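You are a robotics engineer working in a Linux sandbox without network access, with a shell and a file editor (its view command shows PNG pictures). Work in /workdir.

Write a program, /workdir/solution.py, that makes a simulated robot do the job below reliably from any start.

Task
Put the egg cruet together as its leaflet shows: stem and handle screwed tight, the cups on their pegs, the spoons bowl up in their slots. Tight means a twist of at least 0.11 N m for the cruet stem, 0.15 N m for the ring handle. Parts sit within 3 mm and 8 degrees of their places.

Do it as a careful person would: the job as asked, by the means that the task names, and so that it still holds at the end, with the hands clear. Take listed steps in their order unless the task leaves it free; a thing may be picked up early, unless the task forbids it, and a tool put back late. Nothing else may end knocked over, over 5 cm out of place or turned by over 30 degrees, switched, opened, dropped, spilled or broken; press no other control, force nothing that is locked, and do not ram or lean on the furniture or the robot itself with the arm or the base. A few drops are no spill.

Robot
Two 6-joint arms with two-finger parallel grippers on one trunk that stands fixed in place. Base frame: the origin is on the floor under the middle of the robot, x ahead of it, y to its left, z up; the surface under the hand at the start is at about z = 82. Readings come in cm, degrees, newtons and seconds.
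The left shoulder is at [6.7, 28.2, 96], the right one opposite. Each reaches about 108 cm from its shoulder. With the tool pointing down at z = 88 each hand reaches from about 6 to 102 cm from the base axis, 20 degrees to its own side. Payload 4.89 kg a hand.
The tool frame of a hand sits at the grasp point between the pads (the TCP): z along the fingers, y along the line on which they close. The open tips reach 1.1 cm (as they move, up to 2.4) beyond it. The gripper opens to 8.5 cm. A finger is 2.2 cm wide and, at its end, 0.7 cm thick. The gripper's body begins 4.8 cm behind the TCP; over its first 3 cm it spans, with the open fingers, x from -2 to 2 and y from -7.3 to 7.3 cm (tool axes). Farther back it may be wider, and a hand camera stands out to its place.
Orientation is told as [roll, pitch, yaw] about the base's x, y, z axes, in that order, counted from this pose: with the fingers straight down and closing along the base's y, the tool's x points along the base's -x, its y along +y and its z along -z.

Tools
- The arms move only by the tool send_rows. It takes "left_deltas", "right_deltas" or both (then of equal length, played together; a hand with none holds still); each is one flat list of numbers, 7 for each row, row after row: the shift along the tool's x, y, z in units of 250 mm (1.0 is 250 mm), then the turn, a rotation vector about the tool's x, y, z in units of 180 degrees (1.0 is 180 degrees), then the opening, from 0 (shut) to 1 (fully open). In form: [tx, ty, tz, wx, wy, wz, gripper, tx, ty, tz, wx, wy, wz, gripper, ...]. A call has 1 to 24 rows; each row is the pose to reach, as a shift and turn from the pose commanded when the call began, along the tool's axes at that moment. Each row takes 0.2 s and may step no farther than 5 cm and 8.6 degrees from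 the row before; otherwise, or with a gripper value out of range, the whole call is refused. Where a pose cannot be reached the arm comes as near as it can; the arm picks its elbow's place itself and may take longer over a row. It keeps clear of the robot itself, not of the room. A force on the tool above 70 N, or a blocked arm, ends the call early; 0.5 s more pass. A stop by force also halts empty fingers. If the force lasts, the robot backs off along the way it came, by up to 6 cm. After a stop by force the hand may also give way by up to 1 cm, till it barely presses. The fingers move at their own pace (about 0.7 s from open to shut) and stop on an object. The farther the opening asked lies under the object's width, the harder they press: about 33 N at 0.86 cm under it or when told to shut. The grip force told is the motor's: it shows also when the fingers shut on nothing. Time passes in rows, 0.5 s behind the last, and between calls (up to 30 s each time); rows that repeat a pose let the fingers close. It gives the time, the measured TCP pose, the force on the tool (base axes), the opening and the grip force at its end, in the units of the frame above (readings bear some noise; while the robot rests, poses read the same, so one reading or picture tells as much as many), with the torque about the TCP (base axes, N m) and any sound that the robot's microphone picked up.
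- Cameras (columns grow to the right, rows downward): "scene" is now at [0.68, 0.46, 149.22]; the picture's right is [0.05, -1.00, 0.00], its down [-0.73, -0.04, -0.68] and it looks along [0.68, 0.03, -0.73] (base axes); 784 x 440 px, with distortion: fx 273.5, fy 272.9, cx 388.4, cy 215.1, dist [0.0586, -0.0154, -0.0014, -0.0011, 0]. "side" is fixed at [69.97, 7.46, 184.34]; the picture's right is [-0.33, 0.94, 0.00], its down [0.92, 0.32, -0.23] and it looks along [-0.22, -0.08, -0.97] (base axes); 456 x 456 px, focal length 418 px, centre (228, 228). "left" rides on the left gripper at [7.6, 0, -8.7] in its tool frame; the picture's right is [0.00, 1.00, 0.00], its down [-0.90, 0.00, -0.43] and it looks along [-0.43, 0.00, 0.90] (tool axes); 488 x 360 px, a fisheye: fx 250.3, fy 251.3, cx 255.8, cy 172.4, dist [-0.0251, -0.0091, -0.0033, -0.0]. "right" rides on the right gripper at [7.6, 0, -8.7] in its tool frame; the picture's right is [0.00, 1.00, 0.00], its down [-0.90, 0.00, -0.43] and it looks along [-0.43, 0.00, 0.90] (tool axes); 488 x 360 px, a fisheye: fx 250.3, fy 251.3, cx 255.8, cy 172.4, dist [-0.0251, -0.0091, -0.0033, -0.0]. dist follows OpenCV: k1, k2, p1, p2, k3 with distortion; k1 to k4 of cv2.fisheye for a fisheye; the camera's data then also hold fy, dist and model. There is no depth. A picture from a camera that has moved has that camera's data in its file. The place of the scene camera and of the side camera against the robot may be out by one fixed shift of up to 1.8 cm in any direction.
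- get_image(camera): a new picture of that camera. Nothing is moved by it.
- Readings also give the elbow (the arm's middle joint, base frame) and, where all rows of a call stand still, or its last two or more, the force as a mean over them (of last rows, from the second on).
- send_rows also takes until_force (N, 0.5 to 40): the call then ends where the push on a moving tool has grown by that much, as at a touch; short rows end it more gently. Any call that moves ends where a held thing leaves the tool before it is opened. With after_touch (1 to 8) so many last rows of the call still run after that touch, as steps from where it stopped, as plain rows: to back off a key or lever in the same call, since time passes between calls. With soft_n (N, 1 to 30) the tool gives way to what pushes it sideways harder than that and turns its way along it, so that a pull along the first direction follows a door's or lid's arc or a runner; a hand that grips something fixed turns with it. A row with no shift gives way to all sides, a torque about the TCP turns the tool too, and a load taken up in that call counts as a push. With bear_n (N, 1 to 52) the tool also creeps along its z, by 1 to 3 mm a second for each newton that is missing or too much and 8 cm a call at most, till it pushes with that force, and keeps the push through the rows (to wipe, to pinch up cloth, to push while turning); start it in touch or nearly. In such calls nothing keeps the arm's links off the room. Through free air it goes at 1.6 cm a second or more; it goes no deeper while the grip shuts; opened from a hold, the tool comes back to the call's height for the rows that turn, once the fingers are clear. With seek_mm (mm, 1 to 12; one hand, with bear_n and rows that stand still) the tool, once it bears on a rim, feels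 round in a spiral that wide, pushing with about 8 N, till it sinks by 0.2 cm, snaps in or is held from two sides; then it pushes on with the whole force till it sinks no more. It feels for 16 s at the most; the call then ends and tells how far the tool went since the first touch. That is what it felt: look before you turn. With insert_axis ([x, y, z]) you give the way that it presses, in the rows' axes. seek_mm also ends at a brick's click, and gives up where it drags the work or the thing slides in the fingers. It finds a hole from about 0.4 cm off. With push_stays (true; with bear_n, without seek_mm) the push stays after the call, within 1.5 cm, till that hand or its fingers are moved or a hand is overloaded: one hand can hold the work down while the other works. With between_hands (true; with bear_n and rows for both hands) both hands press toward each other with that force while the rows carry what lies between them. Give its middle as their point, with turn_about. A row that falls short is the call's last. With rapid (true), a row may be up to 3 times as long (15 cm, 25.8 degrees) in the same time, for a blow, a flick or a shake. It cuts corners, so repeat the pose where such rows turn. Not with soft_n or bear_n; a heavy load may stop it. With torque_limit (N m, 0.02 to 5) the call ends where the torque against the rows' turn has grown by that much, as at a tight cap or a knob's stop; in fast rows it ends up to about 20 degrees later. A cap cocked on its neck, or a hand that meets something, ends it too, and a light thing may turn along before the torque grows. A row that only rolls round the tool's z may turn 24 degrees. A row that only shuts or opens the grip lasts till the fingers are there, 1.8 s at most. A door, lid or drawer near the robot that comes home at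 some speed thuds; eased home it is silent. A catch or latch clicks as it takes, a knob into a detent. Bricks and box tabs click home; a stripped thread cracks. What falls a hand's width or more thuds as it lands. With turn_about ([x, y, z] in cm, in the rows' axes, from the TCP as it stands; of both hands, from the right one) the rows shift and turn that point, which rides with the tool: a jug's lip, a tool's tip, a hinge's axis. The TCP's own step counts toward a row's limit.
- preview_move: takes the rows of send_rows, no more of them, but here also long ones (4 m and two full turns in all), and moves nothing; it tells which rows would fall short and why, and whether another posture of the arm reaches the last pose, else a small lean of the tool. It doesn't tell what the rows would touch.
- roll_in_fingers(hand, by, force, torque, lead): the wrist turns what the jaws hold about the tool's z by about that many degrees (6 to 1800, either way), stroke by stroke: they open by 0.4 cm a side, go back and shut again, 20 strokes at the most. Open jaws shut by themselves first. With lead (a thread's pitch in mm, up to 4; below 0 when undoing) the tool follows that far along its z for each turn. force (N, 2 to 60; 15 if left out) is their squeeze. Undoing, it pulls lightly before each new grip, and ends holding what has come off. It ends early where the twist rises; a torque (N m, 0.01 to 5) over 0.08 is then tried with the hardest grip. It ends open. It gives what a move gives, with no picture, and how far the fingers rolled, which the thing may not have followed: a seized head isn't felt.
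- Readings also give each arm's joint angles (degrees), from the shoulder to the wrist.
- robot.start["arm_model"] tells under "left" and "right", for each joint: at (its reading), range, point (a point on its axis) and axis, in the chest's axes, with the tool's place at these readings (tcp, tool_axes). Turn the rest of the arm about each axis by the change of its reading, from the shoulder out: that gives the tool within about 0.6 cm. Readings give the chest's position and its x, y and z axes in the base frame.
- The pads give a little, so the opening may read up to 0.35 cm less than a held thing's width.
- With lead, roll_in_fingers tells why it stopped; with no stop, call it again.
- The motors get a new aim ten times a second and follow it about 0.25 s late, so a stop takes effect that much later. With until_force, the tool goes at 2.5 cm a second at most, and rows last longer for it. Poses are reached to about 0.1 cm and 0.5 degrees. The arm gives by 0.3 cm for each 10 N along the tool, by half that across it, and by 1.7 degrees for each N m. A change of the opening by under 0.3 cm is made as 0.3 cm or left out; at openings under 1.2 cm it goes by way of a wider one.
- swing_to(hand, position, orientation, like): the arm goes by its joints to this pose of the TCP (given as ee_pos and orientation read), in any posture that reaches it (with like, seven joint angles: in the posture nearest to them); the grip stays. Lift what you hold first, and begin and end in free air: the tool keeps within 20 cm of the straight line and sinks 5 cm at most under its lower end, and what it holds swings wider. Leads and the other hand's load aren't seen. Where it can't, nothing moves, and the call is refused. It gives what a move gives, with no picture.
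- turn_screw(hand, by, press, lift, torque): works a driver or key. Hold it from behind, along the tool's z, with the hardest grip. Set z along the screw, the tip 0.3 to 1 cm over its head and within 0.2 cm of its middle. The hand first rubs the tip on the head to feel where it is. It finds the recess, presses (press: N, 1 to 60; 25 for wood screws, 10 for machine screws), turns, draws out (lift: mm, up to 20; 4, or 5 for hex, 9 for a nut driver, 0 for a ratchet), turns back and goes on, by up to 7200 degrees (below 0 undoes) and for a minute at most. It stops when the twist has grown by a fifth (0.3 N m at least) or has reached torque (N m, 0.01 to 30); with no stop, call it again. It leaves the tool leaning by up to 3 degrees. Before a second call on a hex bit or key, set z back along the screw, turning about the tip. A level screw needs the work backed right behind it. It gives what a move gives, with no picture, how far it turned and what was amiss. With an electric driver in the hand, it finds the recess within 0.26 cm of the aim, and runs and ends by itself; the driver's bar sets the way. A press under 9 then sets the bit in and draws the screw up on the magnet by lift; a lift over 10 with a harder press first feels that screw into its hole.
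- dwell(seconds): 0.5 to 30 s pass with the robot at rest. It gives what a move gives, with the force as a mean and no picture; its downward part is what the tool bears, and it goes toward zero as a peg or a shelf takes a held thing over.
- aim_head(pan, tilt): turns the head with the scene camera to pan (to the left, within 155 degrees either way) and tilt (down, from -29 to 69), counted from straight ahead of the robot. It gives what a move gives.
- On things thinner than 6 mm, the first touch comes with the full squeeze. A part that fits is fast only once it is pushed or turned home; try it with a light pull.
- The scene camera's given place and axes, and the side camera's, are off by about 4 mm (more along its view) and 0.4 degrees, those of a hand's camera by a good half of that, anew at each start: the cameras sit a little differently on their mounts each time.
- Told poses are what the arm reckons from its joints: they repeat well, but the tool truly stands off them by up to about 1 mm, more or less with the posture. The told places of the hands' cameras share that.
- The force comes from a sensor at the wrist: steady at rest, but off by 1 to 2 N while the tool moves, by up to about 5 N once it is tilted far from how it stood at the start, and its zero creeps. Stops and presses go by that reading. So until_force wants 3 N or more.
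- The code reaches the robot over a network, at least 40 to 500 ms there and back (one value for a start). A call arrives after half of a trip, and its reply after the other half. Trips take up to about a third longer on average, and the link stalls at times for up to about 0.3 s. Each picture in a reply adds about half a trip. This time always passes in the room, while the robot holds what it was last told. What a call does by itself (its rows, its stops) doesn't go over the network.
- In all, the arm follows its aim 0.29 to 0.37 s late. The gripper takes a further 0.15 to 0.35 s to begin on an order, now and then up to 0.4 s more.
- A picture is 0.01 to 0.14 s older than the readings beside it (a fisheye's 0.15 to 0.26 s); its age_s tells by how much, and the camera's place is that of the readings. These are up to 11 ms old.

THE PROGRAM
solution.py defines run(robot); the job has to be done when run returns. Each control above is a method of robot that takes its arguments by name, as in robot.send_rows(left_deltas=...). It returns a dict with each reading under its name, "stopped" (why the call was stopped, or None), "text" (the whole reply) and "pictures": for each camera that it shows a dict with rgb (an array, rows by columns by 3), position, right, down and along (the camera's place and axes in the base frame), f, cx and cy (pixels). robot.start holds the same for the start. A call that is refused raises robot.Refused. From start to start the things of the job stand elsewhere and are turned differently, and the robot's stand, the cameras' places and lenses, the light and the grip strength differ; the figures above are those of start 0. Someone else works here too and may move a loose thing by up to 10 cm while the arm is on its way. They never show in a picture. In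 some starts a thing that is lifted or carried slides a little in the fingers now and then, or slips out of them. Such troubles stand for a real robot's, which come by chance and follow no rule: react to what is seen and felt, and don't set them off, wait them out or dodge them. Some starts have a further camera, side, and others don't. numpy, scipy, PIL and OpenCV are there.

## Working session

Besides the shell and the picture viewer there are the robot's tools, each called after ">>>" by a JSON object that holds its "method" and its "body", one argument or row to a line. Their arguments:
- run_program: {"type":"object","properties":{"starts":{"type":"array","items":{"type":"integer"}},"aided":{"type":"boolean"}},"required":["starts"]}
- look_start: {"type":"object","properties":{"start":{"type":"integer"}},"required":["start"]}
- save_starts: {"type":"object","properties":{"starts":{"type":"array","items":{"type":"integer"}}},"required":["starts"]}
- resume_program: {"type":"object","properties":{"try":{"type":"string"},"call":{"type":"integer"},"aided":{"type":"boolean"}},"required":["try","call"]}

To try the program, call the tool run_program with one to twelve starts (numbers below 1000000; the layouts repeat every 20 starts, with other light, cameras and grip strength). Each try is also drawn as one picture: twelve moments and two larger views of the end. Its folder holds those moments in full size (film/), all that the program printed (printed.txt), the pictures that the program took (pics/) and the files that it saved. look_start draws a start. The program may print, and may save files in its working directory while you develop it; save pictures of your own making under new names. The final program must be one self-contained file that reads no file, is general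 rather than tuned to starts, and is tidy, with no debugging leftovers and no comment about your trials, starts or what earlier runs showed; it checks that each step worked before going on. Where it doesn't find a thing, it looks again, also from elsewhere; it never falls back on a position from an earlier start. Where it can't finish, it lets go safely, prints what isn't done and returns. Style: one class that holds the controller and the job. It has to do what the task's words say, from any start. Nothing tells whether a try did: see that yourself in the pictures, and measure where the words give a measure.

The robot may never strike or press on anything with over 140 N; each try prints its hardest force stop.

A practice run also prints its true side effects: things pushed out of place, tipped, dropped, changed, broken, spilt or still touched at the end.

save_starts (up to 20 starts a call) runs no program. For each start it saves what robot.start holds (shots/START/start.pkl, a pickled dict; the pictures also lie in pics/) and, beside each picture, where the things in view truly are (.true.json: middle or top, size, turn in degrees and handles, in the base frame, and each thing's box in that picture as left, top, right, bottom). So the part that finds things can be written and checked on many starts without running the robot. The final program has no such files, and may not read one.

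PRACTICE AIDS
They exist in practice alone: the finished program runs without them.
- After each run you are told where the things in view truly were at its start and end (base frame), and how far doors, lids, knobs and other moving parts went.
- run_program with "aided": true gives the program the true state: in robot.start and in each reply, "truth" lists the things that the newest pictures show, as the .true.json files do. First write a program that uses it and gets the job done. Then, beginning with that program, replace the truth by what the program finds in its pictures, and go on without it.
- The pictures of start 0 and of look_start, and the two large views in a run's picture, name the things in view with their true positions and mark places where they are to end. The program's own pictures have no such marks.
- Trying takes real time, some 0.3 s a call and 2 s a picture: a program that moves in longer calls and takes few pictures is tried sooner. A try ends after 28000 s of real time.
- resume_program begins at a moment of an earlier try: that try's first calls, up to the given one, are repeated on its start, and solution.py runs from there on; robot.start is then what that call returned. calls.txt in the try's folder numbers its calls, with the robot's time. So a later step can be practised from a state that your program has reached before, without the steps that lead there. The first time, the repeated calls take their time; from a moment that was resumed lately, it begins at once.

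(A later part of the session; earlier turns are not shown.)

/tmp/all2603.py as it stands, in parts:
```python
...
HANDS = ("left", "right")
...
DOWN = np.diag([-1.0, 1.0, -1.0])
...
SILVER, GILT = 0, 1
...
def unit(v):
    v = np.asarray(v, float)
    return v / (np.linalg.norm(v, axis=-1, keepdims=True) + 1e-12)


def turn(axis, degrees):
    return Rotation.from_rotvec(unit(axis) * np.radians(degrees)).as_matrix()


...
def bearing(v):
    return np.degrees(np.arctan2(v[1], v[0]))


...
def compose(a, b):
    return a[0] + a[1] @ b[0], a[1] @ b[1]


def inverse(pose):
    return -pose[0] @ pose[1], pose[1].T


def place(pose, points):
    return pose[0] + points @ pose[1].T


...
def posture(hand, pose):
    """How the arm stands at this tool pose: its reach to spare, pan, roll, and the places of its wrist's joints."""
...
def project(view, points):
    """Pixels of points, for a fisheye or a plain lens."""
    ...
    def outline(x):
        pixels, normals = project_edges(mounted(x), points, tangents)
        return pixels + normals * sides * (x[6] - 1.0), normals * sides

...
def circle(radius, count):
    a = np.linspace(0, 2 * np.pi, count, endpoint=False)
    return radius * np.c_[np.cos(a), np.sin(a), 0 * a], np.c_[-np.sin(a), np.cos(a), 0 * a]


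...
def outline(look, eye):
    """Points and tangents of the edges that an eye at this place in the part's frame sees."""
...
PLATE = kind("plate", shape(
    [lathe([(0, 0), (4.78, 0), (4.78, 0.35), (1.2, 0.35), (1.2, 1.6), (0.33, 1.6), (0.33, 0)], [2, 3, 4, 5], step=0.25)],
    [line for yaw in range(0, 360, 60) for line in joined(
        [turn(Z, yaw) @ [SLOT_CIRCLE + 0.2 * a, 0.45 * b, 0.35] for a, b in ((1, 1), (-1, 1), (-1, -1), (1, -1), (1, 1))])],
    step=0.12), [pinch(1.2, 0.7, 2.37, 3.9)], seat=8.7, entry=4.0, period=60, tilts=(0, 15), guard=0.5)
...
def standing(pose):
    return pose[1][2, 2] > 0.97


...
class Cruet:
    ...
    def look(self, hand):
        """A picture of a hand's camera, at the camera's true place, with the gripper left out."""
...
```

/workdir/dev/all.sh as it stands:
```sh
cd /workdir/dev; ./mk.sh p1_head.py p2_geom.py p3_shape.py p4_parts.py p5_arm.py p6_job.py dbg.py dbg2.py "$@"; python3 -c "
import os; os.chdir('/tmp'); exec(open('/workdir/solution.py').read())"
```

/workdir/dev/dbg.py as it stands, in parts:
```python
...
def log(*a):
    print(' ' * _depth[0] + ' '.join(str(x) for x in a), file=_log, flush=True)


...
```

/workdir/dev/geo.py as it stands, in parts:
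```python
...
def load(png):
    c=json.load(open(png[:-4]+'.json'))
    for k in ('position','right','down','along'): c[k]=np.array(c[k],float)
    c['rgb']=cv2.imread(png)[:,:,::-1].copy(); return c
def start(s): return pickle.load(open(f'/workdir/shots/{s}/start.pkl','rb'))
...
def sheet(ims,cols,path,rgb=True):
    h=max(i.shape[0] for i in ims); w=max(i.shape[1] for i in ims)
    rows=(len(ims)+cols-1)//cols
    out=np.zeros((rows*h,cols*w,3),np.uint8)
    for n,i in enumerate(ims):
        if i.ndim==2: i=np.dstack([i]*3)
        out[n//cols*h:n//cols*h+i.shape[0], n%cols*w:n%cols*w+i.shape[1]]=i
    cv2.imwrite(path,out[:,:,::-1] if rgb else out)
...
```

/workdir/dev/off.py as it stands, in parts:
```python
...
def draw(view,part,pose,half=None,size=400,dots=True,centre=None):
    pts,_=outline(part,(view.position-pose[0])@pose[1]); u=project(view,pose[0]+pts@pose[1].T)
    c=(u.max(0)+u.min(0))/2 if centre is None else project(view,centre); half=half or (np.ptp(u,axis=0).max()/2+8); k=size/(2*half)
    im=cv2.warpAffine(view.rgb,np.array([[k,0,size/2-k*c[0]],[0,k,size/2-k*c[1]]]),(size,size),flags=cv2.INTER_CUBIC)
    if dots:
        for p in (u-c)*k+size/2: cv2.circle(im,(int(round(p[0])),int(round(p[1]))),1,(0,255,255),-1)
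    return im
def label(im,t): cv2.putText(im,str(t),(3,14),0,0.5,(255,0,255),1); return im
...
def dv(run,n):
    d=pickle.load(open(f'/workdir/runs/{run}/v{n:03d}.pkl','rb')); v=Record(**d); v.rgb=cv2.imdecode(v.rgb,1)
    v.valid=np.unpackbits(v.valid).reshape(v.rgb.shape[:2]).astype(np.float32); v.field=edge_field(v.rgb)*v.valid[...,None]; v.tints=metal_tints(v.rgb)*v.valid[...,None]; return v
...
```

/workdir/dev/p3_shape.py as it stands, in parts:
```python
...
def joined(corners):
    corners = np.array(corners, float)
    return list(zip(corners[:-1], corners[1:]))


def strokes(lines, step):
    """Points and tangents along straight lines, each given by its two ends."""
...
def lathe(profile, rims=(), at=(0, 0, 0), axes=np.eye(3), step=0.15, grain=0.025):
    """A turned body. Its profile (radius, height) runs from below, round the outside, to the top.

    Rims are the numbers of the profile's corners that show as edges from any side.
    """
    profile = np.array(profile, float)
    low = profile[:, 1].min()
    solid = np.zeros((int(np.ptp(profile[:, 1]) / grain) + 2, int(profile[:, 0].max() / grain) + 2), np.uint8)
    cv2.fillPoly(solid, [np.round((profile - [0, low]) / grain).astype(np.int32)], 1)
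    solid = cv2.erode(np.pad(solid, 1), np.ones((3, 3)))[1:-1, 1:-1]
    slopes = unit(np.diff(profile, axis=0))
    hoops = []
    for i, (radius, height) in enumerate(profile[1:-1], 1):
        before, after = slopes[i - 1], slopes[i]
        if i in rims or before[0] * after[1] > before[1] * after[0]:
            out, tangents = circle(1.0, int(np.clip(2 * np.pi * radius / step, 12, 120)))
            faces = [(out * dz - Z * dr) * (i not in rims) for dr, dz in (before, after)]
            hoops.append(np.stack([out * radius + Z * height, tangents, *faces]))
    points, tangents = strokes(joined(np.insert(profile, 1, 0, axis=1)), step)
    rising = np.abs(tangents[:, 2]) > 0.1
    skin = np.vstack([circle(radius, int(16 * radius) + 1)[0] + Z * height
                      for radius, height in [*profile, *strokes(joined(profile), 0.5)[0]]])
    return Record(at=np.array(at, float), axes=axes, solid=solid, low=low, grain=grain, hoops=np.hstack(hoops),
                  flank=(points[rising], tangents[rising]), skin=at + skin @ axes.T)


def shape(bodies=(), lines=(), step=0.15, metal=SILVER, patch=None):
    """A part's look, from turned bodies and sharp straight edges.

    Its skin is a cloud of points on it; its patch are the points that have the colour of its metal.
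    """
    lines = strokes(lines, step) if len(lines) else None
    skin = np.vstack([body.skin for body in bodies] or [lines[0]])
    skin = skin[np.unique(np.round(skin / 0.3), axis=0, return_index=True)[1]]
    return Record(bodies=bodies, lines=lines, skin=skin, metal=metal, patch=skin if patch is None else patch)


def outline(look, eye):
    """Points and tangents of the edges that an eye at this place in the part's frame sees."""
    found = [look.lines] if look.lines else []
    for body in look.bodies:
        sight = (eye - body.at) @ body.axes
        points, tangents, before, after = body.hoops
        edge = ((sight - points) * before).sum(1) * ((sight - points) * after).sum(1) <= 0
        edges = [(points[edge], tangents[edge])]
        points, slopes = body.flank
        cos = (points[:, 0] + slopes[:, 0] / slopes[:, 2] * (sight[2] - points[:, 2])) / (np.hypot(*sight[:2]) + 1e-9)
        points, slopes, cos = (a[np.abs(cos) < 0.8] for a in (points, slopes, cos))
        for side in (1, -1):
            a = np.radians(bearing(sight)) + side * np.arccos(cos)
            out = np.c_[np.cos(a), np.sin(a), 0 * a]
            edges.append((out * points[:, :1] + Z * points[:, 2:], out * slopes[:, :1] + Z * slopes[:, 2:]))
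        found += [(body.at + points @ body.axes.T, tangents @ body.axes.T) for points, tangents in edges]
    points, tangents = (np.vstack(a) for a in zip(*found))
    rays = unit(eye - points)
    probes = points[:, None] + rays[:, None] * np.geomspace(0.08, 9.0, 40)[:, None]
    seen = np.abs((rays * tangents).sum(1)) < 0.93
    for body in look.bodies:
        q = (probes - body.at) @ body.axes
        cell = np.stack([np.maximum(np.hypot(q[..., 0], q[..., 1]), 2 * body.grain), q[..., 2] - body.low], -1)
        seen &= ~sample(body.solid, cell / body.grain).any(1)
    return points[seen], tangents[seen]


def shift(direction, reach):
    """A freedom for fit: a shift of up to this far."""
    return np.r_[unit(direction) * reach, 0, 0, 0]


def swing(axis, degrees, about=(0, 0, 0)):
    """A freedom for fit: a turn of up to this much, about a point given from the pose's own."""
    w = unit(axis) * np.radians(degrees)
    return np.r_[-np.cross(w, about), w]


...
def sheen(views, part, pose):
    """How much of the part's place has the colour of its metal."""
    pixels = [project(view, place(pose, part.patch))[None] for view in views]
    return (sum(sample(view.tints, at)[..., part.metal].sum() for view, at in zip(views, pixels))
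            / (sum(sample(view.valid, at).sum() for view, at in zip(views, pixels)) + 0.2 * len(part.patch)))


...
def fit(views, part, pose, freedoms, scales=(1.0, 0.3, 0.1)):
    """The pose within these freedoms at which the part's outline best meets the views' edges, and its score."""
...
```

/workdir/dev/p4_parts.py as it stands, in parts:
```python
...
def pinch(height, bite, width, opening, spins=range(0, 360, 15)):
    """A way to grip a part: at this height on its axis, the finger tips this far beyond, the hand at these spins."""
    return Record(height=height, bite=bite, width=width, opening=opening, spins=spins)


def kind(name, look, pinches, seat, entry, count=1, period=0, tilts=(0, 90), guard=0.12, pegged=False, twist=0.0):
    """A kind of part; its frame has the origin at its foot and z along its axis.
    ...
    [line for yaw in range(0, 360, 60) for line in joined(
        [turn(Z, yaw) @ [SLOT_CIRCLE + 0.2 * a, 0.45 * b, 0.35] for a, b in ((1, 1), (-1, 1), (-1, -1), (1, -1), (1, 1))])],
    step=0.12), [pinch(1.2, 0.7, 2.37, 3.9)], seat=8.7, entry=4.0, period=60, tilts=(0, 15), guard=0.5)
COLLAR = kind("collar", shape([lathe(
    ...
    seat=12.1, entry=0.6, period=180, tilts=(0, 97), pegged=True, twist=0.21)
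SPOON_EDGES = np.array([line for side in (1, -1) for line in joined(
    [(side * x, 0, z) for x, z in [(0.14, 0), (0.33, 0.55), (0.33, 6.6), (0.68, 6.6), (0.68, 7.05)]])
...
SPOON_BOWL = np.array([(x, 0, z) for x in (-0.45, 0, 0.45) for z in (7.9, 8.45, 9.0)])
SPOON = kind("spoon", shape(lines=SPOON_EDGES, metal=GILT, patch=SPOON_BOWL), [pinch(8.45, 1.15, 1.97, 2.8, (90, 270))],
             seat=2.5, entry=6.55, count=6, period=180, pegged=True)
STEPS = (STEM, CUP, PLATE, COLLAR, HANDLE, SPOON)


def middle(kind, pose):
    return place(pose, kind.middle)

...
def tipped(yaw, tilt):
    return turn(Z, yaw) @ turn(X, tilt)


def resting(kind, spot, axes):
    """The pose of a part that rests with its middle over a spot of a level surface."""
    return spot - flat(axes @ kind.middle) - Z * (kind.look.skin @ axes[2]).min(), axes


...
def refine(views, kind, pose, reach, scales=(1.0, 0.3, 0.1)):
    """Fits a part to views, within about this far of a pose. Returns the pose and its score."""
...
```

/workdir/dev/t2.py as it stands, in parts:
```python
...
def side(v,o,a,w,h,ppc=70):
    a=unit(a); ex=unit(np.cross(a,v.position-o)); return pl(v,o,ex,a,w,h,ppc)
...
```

View /workdir/v/a.png

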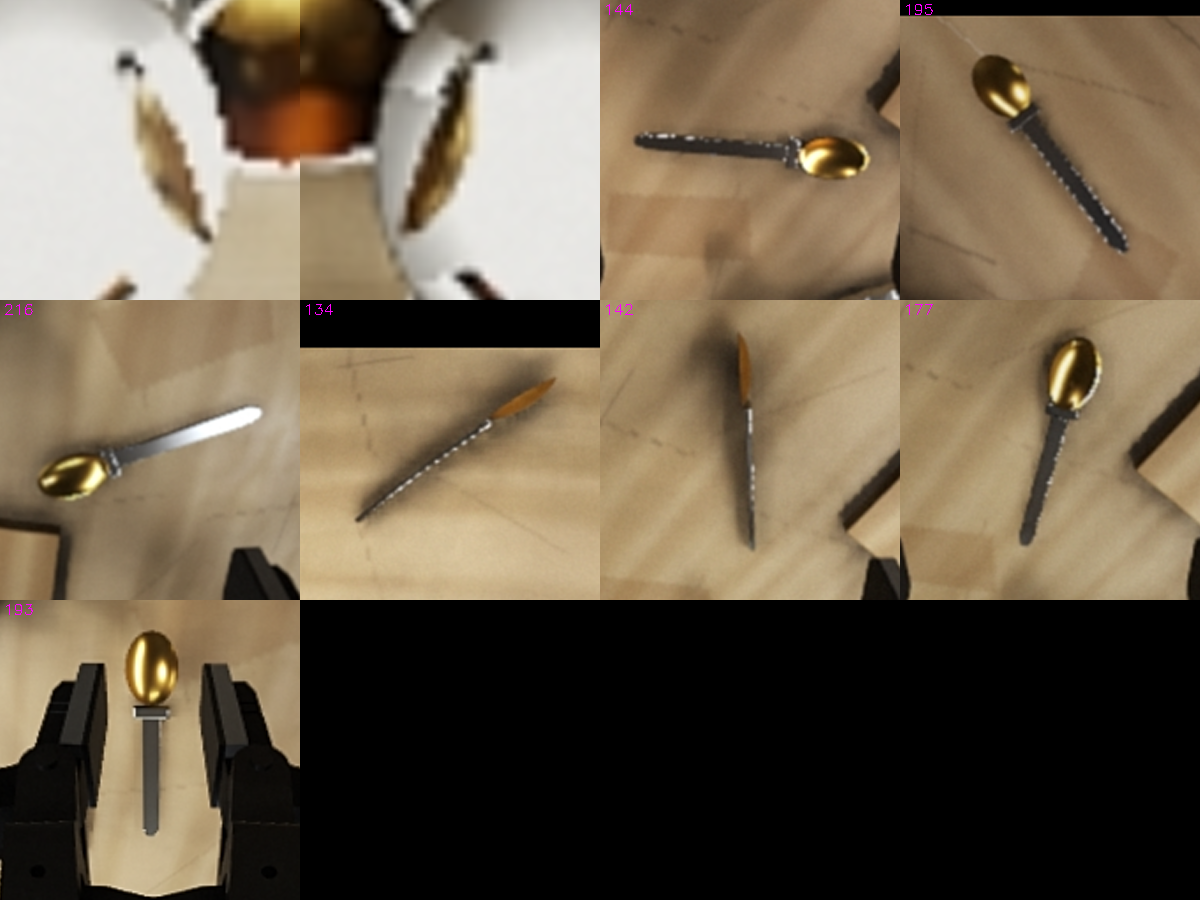

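```bash
cd /workdir/dev; python3 - <<'E'
from off import *
S=pickle.load(open(sorted(glob.glob('/workdir/shots/*/start.pkl'))[0],'rb'))
m=S['arm_model']['right']; print(m if not isinstance(m,dict) else {k:v for k,v in m.items()})
for f in sorted(glob.glob('/workdir/runs/019*/stock.pkl'))[:4]:
    s=pickle.load(open(f,'rb'))['state']
    for h in HANDS:
        p=np.array(s[h+'_ee_pos']),Rotation.from_euler('xyz',s[h+'_orientation'],degrees=True).as_matrix()@DOWN; a=posture(h,p); print(h,s[h+'_joint angles'],'%.1f %.1f %.1f'%(a.pan,a.roll,a.spare))
E
cd ..; dev/L 019_101 1222 1236 '^\. (t=|TEXT)' 330; grep -h 'TEXT' runs/01[79]*/log.txt | grep -v 'first touch' | sed 's/[0-9.]\+/N/g' | cut -c1-130 | sed 's/^ *//' | sort | uniq -c
```

```text
{'at': [16.92, 8.37, 0.0, 91.91, 100.23, 90.01, 16.94], 'range': [[-170.0, 170.0], [-95.0, 112.0], [0.0, 0.0], [2.0, 164.0], [-66.0, 273.0], [-170.0, 170.0], [-175.0, 175.0]], 'point': [[6.0, -42.0, 0.0], [1.98, -28.8, 0.0], [1.98, -28.8, 0.0], [11.72, -39.53, 42.05], [48.62, -28.3, 35.05], [44.92, -16.15, 35.05], [54.48, -13.24, 25.04]], 'axis': [[0.0, 0.0, 1.0], [-0.2911, 0.9567, 0.0], [0.0, 0.0, 0.0], [-0.2911, 0.9567, 0.0], [0.2911, -0.9567, 0.0], [-0.9567, -0.2911, 0.0009], [-0.0008, -0.0004, -1.0]], 'slides': [False, False, False, False, False, False, False], 'tcp': [54.47, -13.25, 10.83], 'tool_axes': [[-1.0, 0.0002, 0.0008], [0.0002, 1.0, -0.0004], [-0.0008, -0.0004, -1.0]]}
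left [-46.0, -15.3, 0.0, 106.4, 91.1, 90.0, -45.8] 46.0 -45.8 32.7
right [-12.5, 3.5, 0.0, 102.5, 105.7, 89.8, -67.5] -12.5 67.5 30.5
left [-46.1, -15.3, 0.0, 106.5, 91.1, 89.9, -46.1] 46.1 -46.1 32.7
right [-15.2, 7.5, 0.0, 116.1, 123.6, 90.1, 39.8] -15.2 -39.8 38.4
left [-45.9, -15.4, 0.0, 106.5, 91.3, 90.2, -45.8] 45.9 -45.8 32.8
right [-19.0, 15.5, 0.0, 105.7, 121.1, 90.0, 36.1] -19.0 -36.1 32.3
left [-45.9, -15.2, 0.0, 106.3, 90.9, 90.0, -45.7] 45.9 -45.7 32.6
right [-13.5, 21.5, 0.0, 90.4, 111.7, 89.9, 41.5] -13.4 -41.6 24.1
. t=1225.8 r n=16 [50.99 -14.93 87.58] [0.0 8.2 97.9] F [-0.4 0.2 0.2] Tz 0.0 w 2.84
. t=1228.0 r n=7 {until_force: 5} [51.06 -15.39 84.67] [-0.1 6.5 97.8] F [-0.4 -0.4 0.3] Tz 0.02 w 2.84
. t=1229.2 r n=1 [51.06 -15.39 84.67] [-0.1 6.5 97.8] F [-0.2 -0.3 0.6] Tz 0.02 w 1.96
. t=1230.5 r n=3 [51.06 -15.4 86.84] [-0.1 6.5 97.8] F [-0.1 0.2 -0.2] Tz -0.01 w 1.96
. t=1234.6 r n=19 [60.16 -15.24 103.81] [-26.2 83.0 91.6] F [-2.4 -0.1 -2.0] Tz 0.2 w 1.96
. TEXT right hand out of reach approached as far as the arm can: row 17 (row 17: joint 5 at its end (1 is at the shoulder); short by 1.1 cm and 9.0 degrees)
      1 N TEXT right hand out of reach, approached as far as the arm can: row N (row N: joint N at its end (N is at the shoulder); sho
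      6 N TEXT right hand out of reach, approached as far as the arm can: row N (row N: the arm would meet the robot's body; short by
```

```bash
cd /workdir; grep -c "robot's body" runs/019*/log.txt | tr '\n' ' '; echo; dev/L 019_105 781 826 '^\. (t=)' 110 | head -22; cd dev; python3 - <<'E'
from off import *
for n in range(98,112):
    v=dv('019_start105',n); print(n,round(v.t),[ (t['centre'],t['yaw']) for t in v.truth if t['name']=='egg spoon' and t['centre'][1]>28])
E
cd ..; echo; grep -h 'found' runs/019*/log.txt | sed 's/\[ */[/g' | awk '{k=$6; sub(/@.*/,"",k); ly=($0 ~ /z\[0\. +0\. +1\.\]/)?"up":"lying"; t=($5<1.0)?"true":"FALSE"; a[k" "ly" "t]=a[k" "ly" "t]" "$3} END{for(x in a) print x":"a[x]}' | sort | python3 -c "
import sys
for l in sys.stdin:
    a,b=l.split(':'); b=sorted(map(float,b.split())); print(a,len(b),b if len(b)<24 else (b[:8],b[-8:]))"
```

```text
runs/019_start100/log.txt:0 runs/019_start101/log.txt:0 runs/019_start102/log.txt:0 runs/019_start103/log.txt:0 runs/019_start104/log.txt:0 runs/019_start105/log.txt:0 runs/019_start106/log.txt:0 runs/019_start108/log.txt:0 runs/019_start109/log.txt:0 runs/019_start111/log.txt:0 
. t=781.2 r n=3 [58.4 -11.63 99.66] [-0.3 -9.8 62.6] F [0.6 -0.7 -1.2] Tz 0.03 w 2.8
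. t=784.9 r n=13 [62.53 24.04 100.07] [0.0 -11.8 113.0] F [0.1 -0.1 -0.7] Tz 0.04 w 8.5
. t=788.0 r n=11 [60.74 26.09 97.23] [0.1 9.9 -176.9] F [0.2 -0.2 -0.4] Tz 0.03 w 2.83
. t=790.6 r n=9 {until_force: 5} [61.01 25.63 93.15] [0.0 9.9 -177.0] F [0.0 0.2 -0.4] Tz 0.01 w 2.8
. t=792.1 r n=1 [61.01 25.63 93.16] [0.0 9.9 -177.0] F [0.0 0.2 -0.2] Tz 0.01 w 1.96
. t=794.2 r n=7 [61.01 25.66 101.96] [0.1 9.9 -177.0] F [-0.1 0.1 -0.2] Tz -0.01 w 1.96
. t=799.8 r n=24 [64.59 -5.51 104.16] [0.9 9.2 9.9] F [0.6 0.5 -0.8] Tz 0.02 w 1.96
. t=800.9 r n=2 [64.84 -6.77 104.22] [-0.1 10.0 2.7] F [0.7 0.4 -0.7] Tz 0.03 w 1.96
. t=802.4 r n=3 [64.68 -7.03 102.44] [0.0 7.4 2.7] F [0.7 -0.2 -0.9] Tz 0.02 w 1.96
. t=804.1 r n=5 [64.76 -7.02 102.4] [0.0 7.4 2.7] F [0.9 0.1 -0.5] Tz 0.04 w 1.96
. t=805.8 r n=5 [64.69 -7.11 102.43] [0.0 7.4 2.7] F [0.5 0.6 -0.5] Tz 0.02 w 1.96
. t=807.5 r n=5 [64.85 -7.1 102.41] [0.0 7.4 2.7] F [0.6 0.4 -0.8] Tz 0.02 w 1.96
. t=812.9 r n=23 {until_force: 4} [64.87 -7.07 95.47] [0.0 7.5 2.7] F [0.6 0.2 0.2] Tz 0.02 w 1.96 STOP23 forc
. t=814.2 r n=1 [64.86 -7.07 95.46] [0.0 7.5 2.7] F [0.7 0.1 -0.4] Tz 0.02 w 2.8
. t=815.5 r n=3 [65.29 -7.1 99.68] [0.0 7.5 2.7] F [1.2 0.4 -0.7] Tz 0.01 w 2.8
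. t=819.9 r n=17 [64.3 23.54 101.86] [0.2 -24.6 113.1] F [0.1 -0.5 -0.7] Tz 0.04 w 8.5
. t=823.2 r n=12 [59.7 30.08 96.94] [0.1 19.9 -176.9] F [-0.1 -0.4 -0.3] Tz 0.04 w 2.83
98 755 [([61.5, 29.6, 88.6], -87.0)]
99 758 [([61.5, 29.6, 88.6], -87.0)]
100 769 [([61.5, 29.6, 88.6], -87.0)]
101 781 [([61.5, 29.6, 88.6], -87.0)]
102 785 [([61.5, 29.6, 88.6], -87.0)]
103 788 [([61.5, 29.6, 88.6], -87.0)]
104 801 [([61.5, 29.6, 88.6], -87.0)]
105 816 [([61.5, 29.6, 88.6], -87.0)]
106 820 [([61.5, 29.6, 88.6], -87.0)]
107 823 [([61.5, 29.6, 88.6], -87.0)]
108 835 [([61.5, 29.6, 88.6], -87.0)]
109 838 [([61.5, 29.6, 88.6], -87.0)]
110 841 [([61.5, 29.6, 88.6], -87.0)]
111 849 [([61.5, 29.6, 88.6], -87.0)]

collar up true 10 [0.62, 0.64, 0.65, 0.66, 0.7, 0.74, 0.74, 0.79, 0.8, 0.82]
cup lying FALSE 1 [0.47]
cup lying true 11 [0.49, 0.5, 0.55, 0.71, 0.72, 0.73, 0.73, 0.74, 0.76, 0.78, 0.81]
cup up true 50 ([0.66, 0.67, 0.68, 0.7, 0.7, 0.71, 0.71, 0.71], [0.82, 0.83, 0.83, 0.83, 0.84, 0.85, 0.85, 0.86])
handle lying FALSE 8 [0.45, 0.46, 0.46, 0.49, 0.51, 0.51, 0.52, 0.61]
handle lying true 16 [0.58, 0.59, 0.6, 0.63, 0.69, 0.7, 0.7, 0.7, 0.72, 0.72, 0.75, 0.76, 0.77, 0.78, 0.79, 0.81]
handle up true 3 [0.62, 0.64, 0.64]Traceback (most recent call last):
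  File "<string>", line 4, in <module>
    a,b=l.split(':'); b=sorted(map(float,b.split())); print(a,len(b),b if len(b)<24 else (b[:8],b[-8:]))
                        ~~~~~~^^^^^^^^^^^^^^^^^^^^^^
ValueError: could not convert string to float: 'Setback'
```

```bash
cd /workdir/dev; mkdir -p bak019; cp p?_*.py bak019/; python3 - <<'E'
s=open('p3_shape.py').read()
s=s.replace('''    Rims are the numbers of the profile's corners that show as edges from any side.
''','''    Rims are the numbers of the profile's corners that show as edges from any side. The axes may also stretch it.
''')
s=s.replace('''    return Record(at=np.array(at, float), axes=axes, solid=solid, low=low, grain=grain, hoops=np.hstack(hoops),
                  flank=(points[rising], tangents[rising]), skin=at + skin @ axes.T)''','''    return Record(at=np.array(at, float), axes=axes, inward=np.linalg.inv(axes.T), solid=solid, low=low, grain=grain,
                  hoops=np.hstack(hoops), flank=(points[rising], tangents[rising]), skin=at + skin @ axes.T)''')
s=s.replace("sight = (eye - body.at) @ body.axes","sight = (eye - body.at) @ body.inward").replace("q = (probes - body.at) @ body.axes","q = (probes - body.at) @ body.inward")
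s=s.replace("skin = np.vstack([body.skin for body in bodies] or [lines[0]])","skin = np.vstack([body.skin for body in bodies] + ([lines[0]] if lines else []))")
s=s.replace("found += [(body.at + points @ body.axes.T, tangents @ body.axes.T)","found += [(body.at + points @ body.axes.T, unit(tangents @ body.axes.T))")
s=s.replace("seen = np.abs((rays * tangents).sum(1)) < 0.93","seen = np.abs((rays * tangents).sum(1)) < (0.98 if look.lines else 0.93)")
open('p3_shape.py','w').write(s)
s=open('p4_parts.py').read()
a=s.index('SPOON_EDGES ='); b=s.index('STEPS =')
s=s[:a]+'''SPOON = kind("spoon", shape(
    [lathe([(np.sin(a), -1.54 * np.cos(a)) for a in np.linspace(0, np.pi, 25)], at=8.53 * Z, axes=np.diag([1, 0.2, 1]), step=0.1)],
    [line for side in (1, -1) for line in joined(
        [(side * x, 0, z) for x, z in [(0.14, 0), (0.33, 0.55), (0.33, 6.6), (0.68, 6.6), (0.68, 7.05)]])],
    metal=GILT, patch=np.array([(x, 0, z) for x in (-0.45, 0, 0.45) for z in (7.9, 8.5, 9.1)])),
    [pinch(8.45, 1.15, 1.97, 2.8, (90, 270))], seat=2.5, entry=6.55, count=6, period=180, pegged=True)
'''+s[b:]
open('p4_parts.py','w').write(s)
E
cat > t33.py <<'E'
from off import *
ims=[]
for run,ns in (('019_start101',[86,110,114,118]),('019_start105',[104])):
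    for n in ns:
        v=dv(run,n); name,pinch,hold=pickle.load(open(f'/workdir/runs/{run}/h{n:03d}.pkl','rb')); pose=compose(v.tool,inverse(hold)); ax=v.tool[1][:,1]; ab=pose[1][:,2]*8.45
        pose,s=fit([v],SPOON.look,pose,[shift(Z,.4),swing(ax,6,ab),swing(np.cross(ax,Z),9,ab)])
        ims.append(label(draw(v,SPOON.look,pose,half=65,size=400),'%d %.2f'%(n,s)))
for n in (111,112,193):
    run='019_start111' if n<190 else '019_start101'; v=dv(run,n)
    pose=(np.array([60.2,29.6,83.6]),turn(Z,93)) if n<190 else resting(SPOON,np.array([50.6,-11,82]),tipped(7,89))
    pose,s=refine([v],SPOON,pose,.3); ims.append(label(draw(v,SPOON.look,pose,size=400),'%d %.2f %.2f'%(n,s,sheen([v],SPOON.look,pose))))
sheet(ims,4,'/workdir/v/a.png')
E
python3 t33.py
```

```text
(no output)
```

View /workdir/v/a.png

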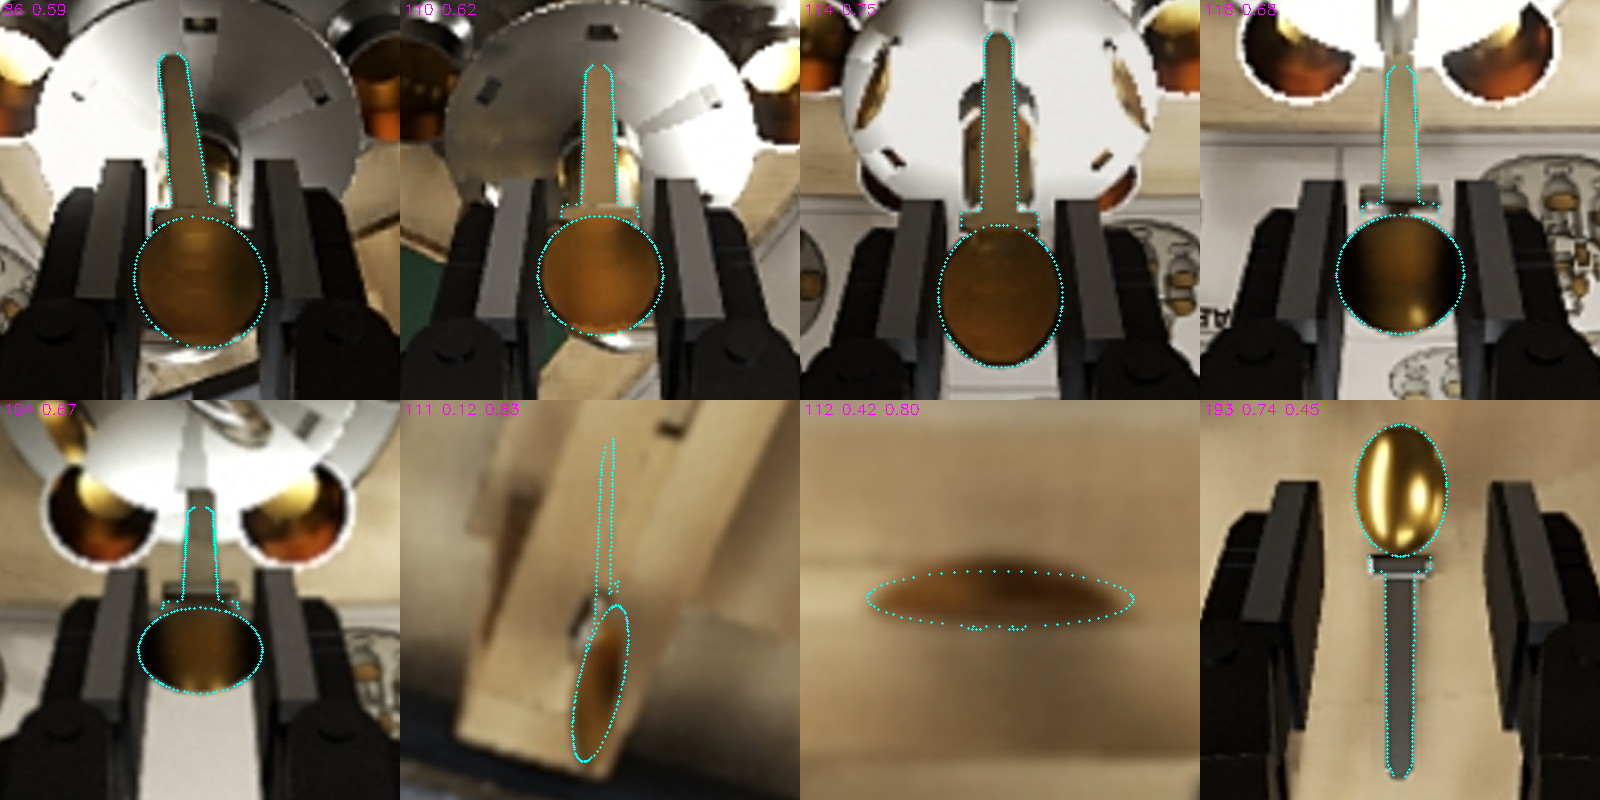

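```bash
cd /workdir/dev; cat > t34.py <<'E'
from off import *
H=[]
for f in sorted(glob.glob('/workdir/runs/019*/h[0-9]*.pkl')):
    name,pinch,hold=pickle.load(open(f,'rb')); run=f.split('/')[3]; n=int(f.split('/h')[-1][:-4])
    if name=='spoon' and not os.path.exists(f'/workdir/runs/{run}/h{n-1:03d}.pkl'):
        v=dv(run,n); pose=compose(v.tool,inverse(hold))
        if standing(pose) and v.width>1.9: H.append((run,n,v,pose,((v.position-pose[0])@pose[1])[1]))
print(len(H),[(h[0][-3:],h[1],round(h[4],1)) for h in H if h[4]<0])
def model(off=.12,th=.2,hy=.3,tip=((.14,0),(.33,.55)),c=8.53,b=1.54,sh=(.68,6.6,7.05),w=.33):
    return shape([lathe([(np.sin(a), -b * np.cos(a)) for a in np.linspace(0, np.pi, 25)], at=c * Z+off*Y, axes=np.diag([1, th, 1]), step=0.1),
      lathe([(0,0),*tip,(w,sh[1]),(sh[0],sh[1]),(sh[0],sh[2]),(0,sh[2])],axes=np.diag([1,hy,1]),step=.1)],metal=GILT)
def holdfit(v,pose,M):
    ax=v.tool[1][:,1]; ab=pose[1][:,2]*8.45
    return fit([v],M,pose,[shift(Z,.5),swing(ax,6,ab),swing(np.cross(ax,Z),9,ab),shift(ax,.1)])
if __name__=='__main__':
  B=[h for h in H if h[4]<0]; F=[h for h in H if h[4]>0][::4]
  def ev(**k):
    M=model(**k); print(k,*['%.3f'%np.mean([holdfit(h[2],h[3],M)[1] for h in G]) for G in (F,B)],flush=True)
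  for off in (0,.08,.16,.24): ev(off=off)
  for th in (.12,.28,.36): ev(th=th)
  for hy in (.2,.4): ev(hy=hy)
  for c in (8.4,8.65): ev(c=c)
  for b in (1.45,1.62): ev(b=b)
  ev(tip=((.2,.07),(.3,.2),(.34,.4))); ev(tip=((.1,.02),(.2,.15),(.3,.45),(.34,.8))); ev(w=.36,tip=((.14,0),(.36,.55)));ev(sh=(.72,6.6,7.05))
E
python3 t34.py
```

```text
59 [('101', 118, np.float64(-7.5)), ('102', 98, np.float64(-6.0)), ('103', 126, np.float64(-5.7)), ('104', 127, np.float64(-1.6)), ('105', 104, np.float64(-5.7)), ('106', 100, np.float64(-3.8)), ('108', 137, np.float64(-5.4))]
{'off': 0} 0.555 0.423
{'off': 0.08} 0.573 0.576
{'off': 0.16} 0.584 0.626
{'off': 0.24} 0.602 0.614
{'th': 0.12} 0.561 0.633
{'th': 0.28} 0.563 0.522
{'th': 0.36} 0.565 0.476
{'hy': 0.2} 0.572 0.601
{'hy': 0.4} 0.565 0.660
{'c': 8.4} 0.598 0.521
{'c': 8.65} 0.550 0.642
{'b': 1.45} 0.527 0.639
{'b': 1.62} 0.523 0.529
{'tip': ((0.2, 0.07), (0.3, 0.2), (0.34, 0.4))} 0.574 0.630
{'tip': ((0.1, 0.02), (0.2, 0.15), (0.3, 0.45), (0.34, 0.8))} 0.585 0.626
{'w': 0.36, 'tip': ((0.14, 0), (0.36, 0.55))} 0.581 0.650
{'sh': (0.72, 6.6, 7.05)} 0.559 0.650
```

```bash
cd /workdir/dev; cat > t35.py <<'E'
from t34 import *
B=[h for h in H if h[4]<-3]; F=[h for h in H if h[4]>0][::6]
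def mk(x): return model(off=x[0],th=x[1],hy=x[2],c=x[3],b=x[4],w=x[5],tip=((x[5]*.38,x[6]*.08),(x[5]*.71,x[6]*.29),(x[5]*.92,x[6]*.62),(x[5],x[6])),sh=(x[7],x[8],x[9]))
x=np.array([.17,.16,.33,8.53,1.54,.35,.7,.7,6.6,7.0]); d=np.array([.04,.03,.07,.05,.03,.015,.2,.03,.07,.1])
M=mk(x); G=[(h[2],holdfit(h[2],h[3],M)[0]) for h in B+F]
L=[]
for run,n,c,yaw in (('019_start101',193,(50.6,-11,82),7),('019_start111',195,(41.9,-11.2,82),0),('019_start111',144,(44.3,1,82),120),('019_start101',177,(49.9,-8.6,82),200)):
    v=dv(run,n); L.append((v,refine([v],SPOON,resting(SPOON,np.array(c,float),tipped(yaw,89)),.4)[0]))
def ev(x,upd=False):
    M=mk(x); s=[]
    for i,(v,pose) in enumerate(G):
        ax=v.tool[1][:,1]; ab=pose[1][:,2]*8.45
        p,q=fit([v],M,pose,[shift(Z,.15),swing(ax,1,ab),swing(np.cross(ax,Z),.3,ab),shift(ax,.03),shift(np.cross(ax,Z),.05)],(1,.3)); s.append(q)
        if upd: G[i]=(v,p)
    for v,pose in L: s.append(fit([v],M,pose,[shift(X,.1),shift(Y,.1),swing(Z,.5)],(1,.3))[1])
    return np.mean(s)
for it in range(3):
    s0=ev(x,it==0)
    for i in range(len(x)):
        e=np.eye(len(x))[i]*d[i]; a,b=ev(x-e),ev(x+e); cur=a+b-2*s0
        t=np.clip((a-b)/(2*cur),-1,1) if cur<0 else np.sign(b-a); x=x+e*t; s0=ev(x)
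    print(np.round(x,3).tolist(),s0,flush=True)
M=mk(x); sheet([label(draw(v,M,holdfit(v,p,M)[0],half=62,size=400),i) for i,(v,p) in enumerate(G[:4]+G[-4:])],4,'/workdir/v/a.png')
E
time python3 t35.py | tail -3
```

```text
[0.21, 0.19, 0.32, 8.499, 1.536, 0.335, 0.5, 0.698, 6.622, 7.025] 0.6566371131601154
[0.211, 0.2, 0.332, 8.513, 1.566, 0.337, 0.519, 0.694, 6.638, 7.041] 0.6590122893106648
[0.221, 0.206, 0.345, 8.511, 1.536, 0.338, 0.549, 0.689, 6.647, 7.038] 0.6616729983353529
real	0m18.656s
user	0m30.777s
sys	0m2.993s
```

View /workdir/v/a.png

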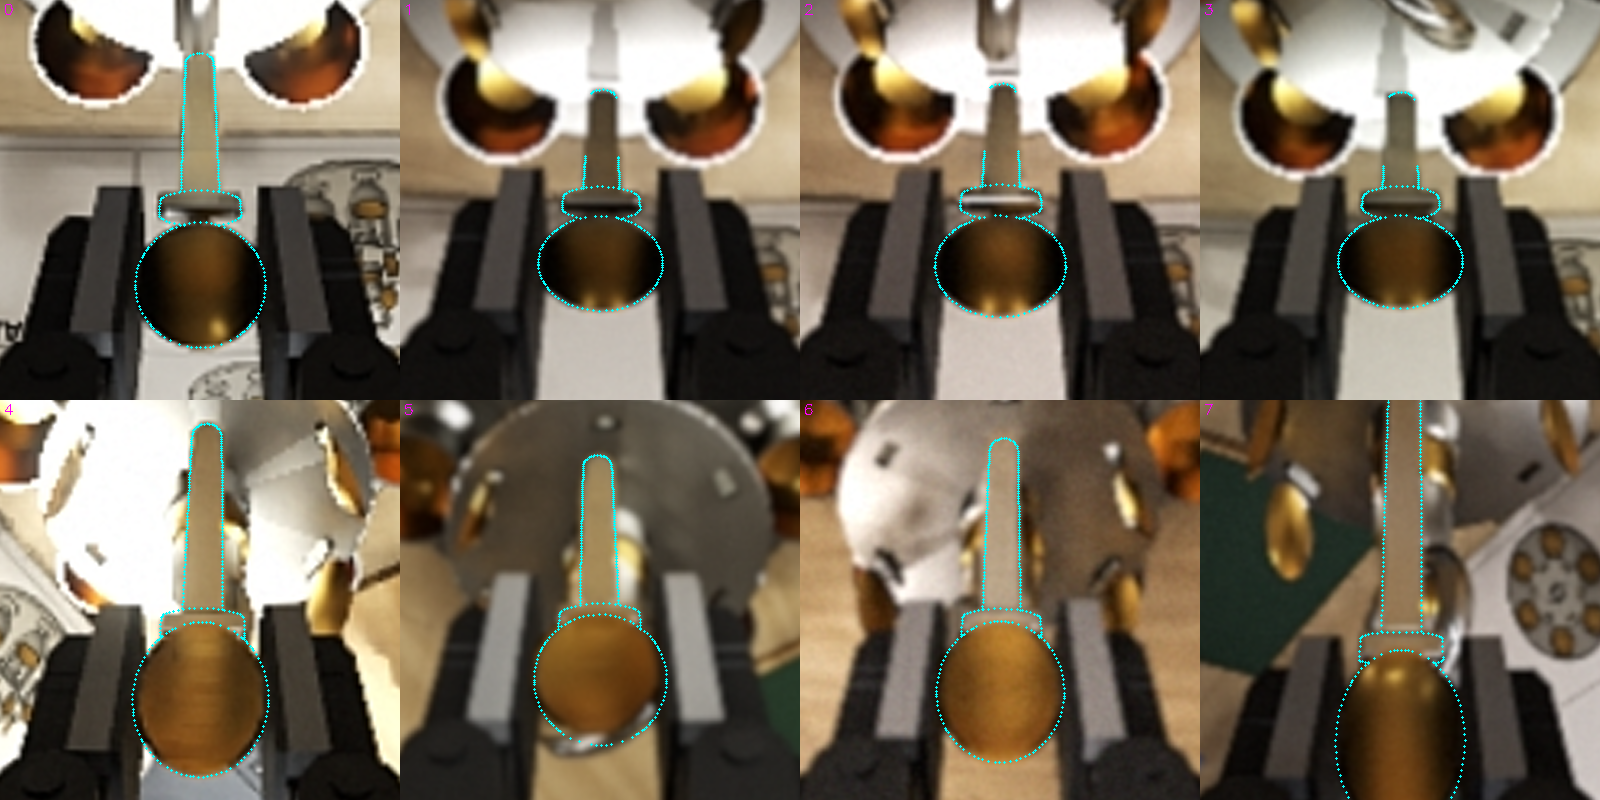

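```bash
cd /workdir/dev; python3 - <<'E'
s=open('p3_shape.py').read()
s=s.replace("def shape(bodies=(), lines=(), step=0.15, metal=SILVER, patch=None):","def shape(bodies, lines=(), metal=SILVER, patch=None, grazing=21):")
s=s.replace("""    Its skin is a cloud of points on it; its patch are the points that have the colour of its metal.
""","""    Its skin is a cloud of points on it; its patch are the points that have the colour of its metal. Edges do not count
    where they run within the grazing angle of the line of sight.
""")
s=s.replace("strokes(lines, step) if len(lines) else None","strokes(lines, 0.12) if len(lines) else None")
s=s.replace("np.vstack([body.skin for body in bodies] + ([lines[0]] if lines else []))","np.vstack([body.skin for body in bodies])")
s=s.replace("patch=skin if patch is None else patch)","patch=skin if patch is None else patch, grazing=grazing)")
s=s.replace("(0.98 if look.lines else 0.93)","np.cos(np.radians(look.grazing))")
open('p3_shape.py','w').write(s)
s=open('p4_parts.py').read()
a=s.index('SPOON = kind'); b=s.index('STEPS =')
s=s[:a]+'''SPOON = kind("spoon", shape([
    lathe([(np.sin(a), -1.54 * np.cos(a)) for a in np.linspace(0, np.pi, 25)], at=(0, 0.22, 8.51), axes=np.diag([1, 0.2, 1]), step=0.1),
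    lathe([(0, 0), (0.13, 0.04), (0.24, 0.16), (0.31, 0.34), (0.34, 0.55), (0.34, 6.64), (0.69, 6.64), (0.69, 7.04), (0, 7.04)],
          axes=np.diag([1, 0.34, 1]), step=0.12)],
    metal=GILT, patch=np.array([(x, 0.2, z) for x in (-0.45, 0, 0.45) for z in (7.9, 8.5, 9.1)]), grazing=11),
    [pinch(8.45, 1.15, 1.97, 2.8, (90, 270))], seat=2.5, entry=6.55, count=6, period=180, pegged=True)
'''+s[b:]
s=s.replace("""(1, -1), (1, 1))])],
    step=0.12), [pinch""","""(1, -1), (1, 1))])]),
    [pinch""")
open('p4_parts.py','w').write(s)
E
cat > t36.py <<'E'
from off import *
import re
def holdfit(v,pose):
    ax=v.tool[1][:,1]; ab=pose[1][:,2]*8.45
    return fit([v],SPOON.look,pose,[shift(Z,.5),swing(ax,6,ab),swing(np.cross(ax,Z),9,ab)])
for run in sorted(glob.glob('/workdir/runs/019*')):
    run=os.path.basename(run); n=None; out=[]
    for l in open(f'/workdir/runs/{run}/log.txt'):
        l=l.strip()
        if l.startswith('. view'): n=int(l.split()[2])
        elif l.startswith('. fit') and '92.1' in l and 'z[0. 0. 1.]' in l: g=re.findall(r'\[([-\d. e]+)\]',l); plate=np.fromstring(g[0],sep=' '),np.fromstring(g[2],sep=' '); ps=float(l.split('score')[1].split()[0])
        elif l.startswith('. t='):
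            g=re.findall(r'\[([-\d., ]+)\]',l); f=f'/workdir/runs/{run}/h{n or 0:03d}.pkl'
            if "'until_force': 4" in l and os.path.exists(f):
                name,pinch,hold=pickle.load(open(f,'rb'))
                if name=='spoon' and len(out)<9 and eval(g[0])[2]>93:
                    v=dv(run,n); p0=compose(v.tool,inverse(hold)); p,s=holdfit(v,p0); tip=place(last,compose(inverse(v.tool),p)[0]); d=tip-plate[0]-3.8*plate[1]
                    out.append('%s%+.2f/%+.2f(%s%.1f z%+.1f)'%('OK' if eval(g[0])[2]<97 else 'no',d@plate[1],d@np.cross(Z,plate[1]),'' if (v.position-p[0])@p[1][:,1]>0 else 'in ',s,p[0][2]-p0[0][2]))
            last=np.array(eval(g[-3])),Rotation.from_euler('xyz',eval(g[-2]),degrees=True).as_matrix()@DOWN
    print(run[-3:],*out)
E
python3 t36.py
```

```text
100
101 no+0.21/+0.76(0.6 z+0.3) no+0.64/+0.83(0.6 z+0.1) no+0.24/+0.84(0.5 z+0.2) no+0.69/+0.79(0.6 z+0.2) no+0.53/+0.92(0.6 z+0.2) no+0.59/+0.81(0.6 z+0.2) no+0.79/+0.87(0.6 z+0.2) no+0.46/+0.89(0.6 z+0.2) no+0.86/+0.88(0.6 z+0.2)
102 OK+0.08/-0.02(0.7 z+0.1) no+0.13/-0.02(0.6 z+0.1) no+0.19/-0.02(0.6 z+0.1) OK+0.03/+0.01(0.5 z+0.2) OK+0.03/-0.04(0.7 z+0.0) OK+0.14/+0.02(0.7 z+0.1) OK+0.09/+0.03(0.6 z+0.1) OK+0.10/+0.02(in 0.9 z-0.3)
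103 OK+0.17/-0.01(0.6 z+0.2) OK+0.06/-0.01(0.6 z+0.1) OK+0.10/+0.01(0.7 z+0.1) OK+0.05/+0.02(0.6 z+0.1) OK+0.11/+0.01(0.6 z+0.0) OK+0.05/+0.05(in 0.8 z-0.2)
104 no+0.31/+0.01(0.6 z+0.3) no-0.00/-0.04(0.6 z+0.3) OK-0.26/+0.03(0.6 z+0.2) no-0.19/+0.03(0.6 z+0.1) no+0.04/-0.05(0.6 z+0.2) no-0.09/+0.02(0.6 z+0.2) no-0.02/+0.01(0.6 z+0.2) no+0.17/-0.04(0.6 z+0.2) OK-0.51/-0.02(0.6 z+0.2)
105 OK+0.10/-0.03(0.6 z+0.2) OK+0.05/+0.00(0.6 z+0.2) OK+0.06/-0.02(0.6 z+0.2) OK+0.09/+0.01(0.7 z+0.1) OK+0.15/-0.00(in 0.9 z-0.4) OK-0.27/-0.01(0.4 z+0.3)
106 OK-0.08/-0.03(0.7 z+0.3) OK-0.07/-0.01(0.6 z+0.1) no+0.37/-0.14(0.8 z+0.2) OK+0.13/+0.04(0.7 z+0.1) OK+0.07/+0.02(0.8 z+0.1) OK+0.03/+0.13(in 0.8 z-0.5) no-0.05/-0.01(0.4 z+0.0) OK+0.32/+0.01(0.4 z-0.0) no+0.13/+0.07(0.6 z+0.1)
108 OK+0.08/+0.05(0.7 z+0.3) OK+0.29/+0.03(0.5 z+0.4) OK+0.14/+0.00(0.7 z+0.2) OK+0.11/-0.00(0.7 z+0.3) OK+0.08/+0.04(0.7 z+0.2) no-0.05/+0.00(in 0.9 z-0.2) no-0.15/+0.03(in 0.9 z-0.4) OK+0.11/+0.07(in 0.9 z-0.4) no+0.01/+0.02(in 0.7 z-0.5)
109 no+0.16/+0.02(0.4 z+0.0) no-0.29/-0.03(0.6 z+0.4) no+0.05/-0.04(0.6 z+0.2) OK-0.40/+0.01(0.6 z+0.3) no+0.29/+0.04(0.4 z+0.3) no-0.18/-0.02(0.5 z+0.2) no-0.26/+0.01(0.6 z+0.3) no-0.15/-0.01(0.6 z+0.3) no-0.02/+0.00(0.5 z+0.3)
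111 no+0.25/+0.01(0.6 z+0.2) OK+0.29/-0.03(0.6 z+0.5) OK+0.12/+0.02(0.7 z+0.0) no+0.14/-0.02(0.6 z+0.0) no+0.18/-0.02(0.6 z+0.1) OK-0.02/+0.01(0.6 z+0.1) no+0.12/-0.00(0.7 z-0.0) no+0.21/-0.03(0.7 z+0.1) OK-0.00/+0.01(0.7 z+0.1)
```

```bash
cd /workdir/dev; cat > t36.py <<'E'
from off import *
import re
def holdfit(v,pose):
    ax=v.tool[1][:,1]; ab=pose[1][:,2]*8.45
    return fit([v],SPOON.look,pose,[shift(Z,.5),swing(ax,6,ab),swing(np.cross(ax,Z),9,ab)])
def taps(run):
    n=None; out=[]
    for l in open(f'/workdir/runs/{run}/log.txt'):
        l=l.strip()
        if l.startswith('. view'): n=int(l.split()[2])
        elif l.startswith('. fit') and '92.1' in l and 'z[0. 0. 1.]' in l: g=re.findall(r'\[([-\d. e]+)\]',l); plate=np.fromstring(g[0],sep=' '),np.fromstring(g[2],sep=' '); ps=float(l.split('score')[1].split()[0])
        elif l.startswith('. t='):
            g=re.findall(r'\[([-\d., ]+)\]',l); f=f'/workdir/runs/{run}/h{n or 0:03d}.pkl'
            if "'until_force': 4" in l and os.path.exists(f):
                name,pinch,hold=pickle.load(open(f,'rb'))
                if name=='spoon' and eval(g[0])[2]>93:
                    v=dv(run,n); p0=compose(compose(v.tool,inverse(hold)),(-.15*Y,np.eye(3)))
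                    if v.width>1.9: out.append(Record(n=n,v=v,p0=p0,plate=plate,ps=ps,last=last,ok=eval(g[0])[2]<97,z=eval(g[0])[2]))
            last=np.array(eval(g[-3])),Rotation.from_euler('xyz',eval(g[-2]),degrees=True).as_matrix()@DOWN
    return out
def rel(t,p):
    d=place(t.last,compose(inverse(t.v.tool),p)[0])-t.plate[0]-3.8*t.plate[1]; return d@t.plate[1],d@np.cross(Z,t.plate[1])
def show(t,p,s):
    c=(p[0]+t.plate[0]+3.8*t.plate[1])/2; im=draw(t.v,SPOON.look,p,half=26,size=260,centre=c); u=project(t.v,place((t.plate[0],turn(Z,bearing(t.plate[1]))),outline(PLATE.look,np.array([9,0,18.]))[0]))
    for q in (u-project(t.v,c))*5+130: cv2.circle(im,(int(q[0]),int(q[1])),1,(255,0,0),-1)
    return label(im,'%d %s %+.2f s%.2f p%.2f'%(t.n,'OK' if t.ok else 'no',rel(t,p)[0],s,t.ps))
if __name__=='__main__':
    sheet([show(t,*holdfit(t.v,t.p0)) for run in ('019_start104','019_start109') for t in taps(run)[:12]],6,'/workdir/v/a.png')
E
python3 t36.py
```

```text
(no output)
```

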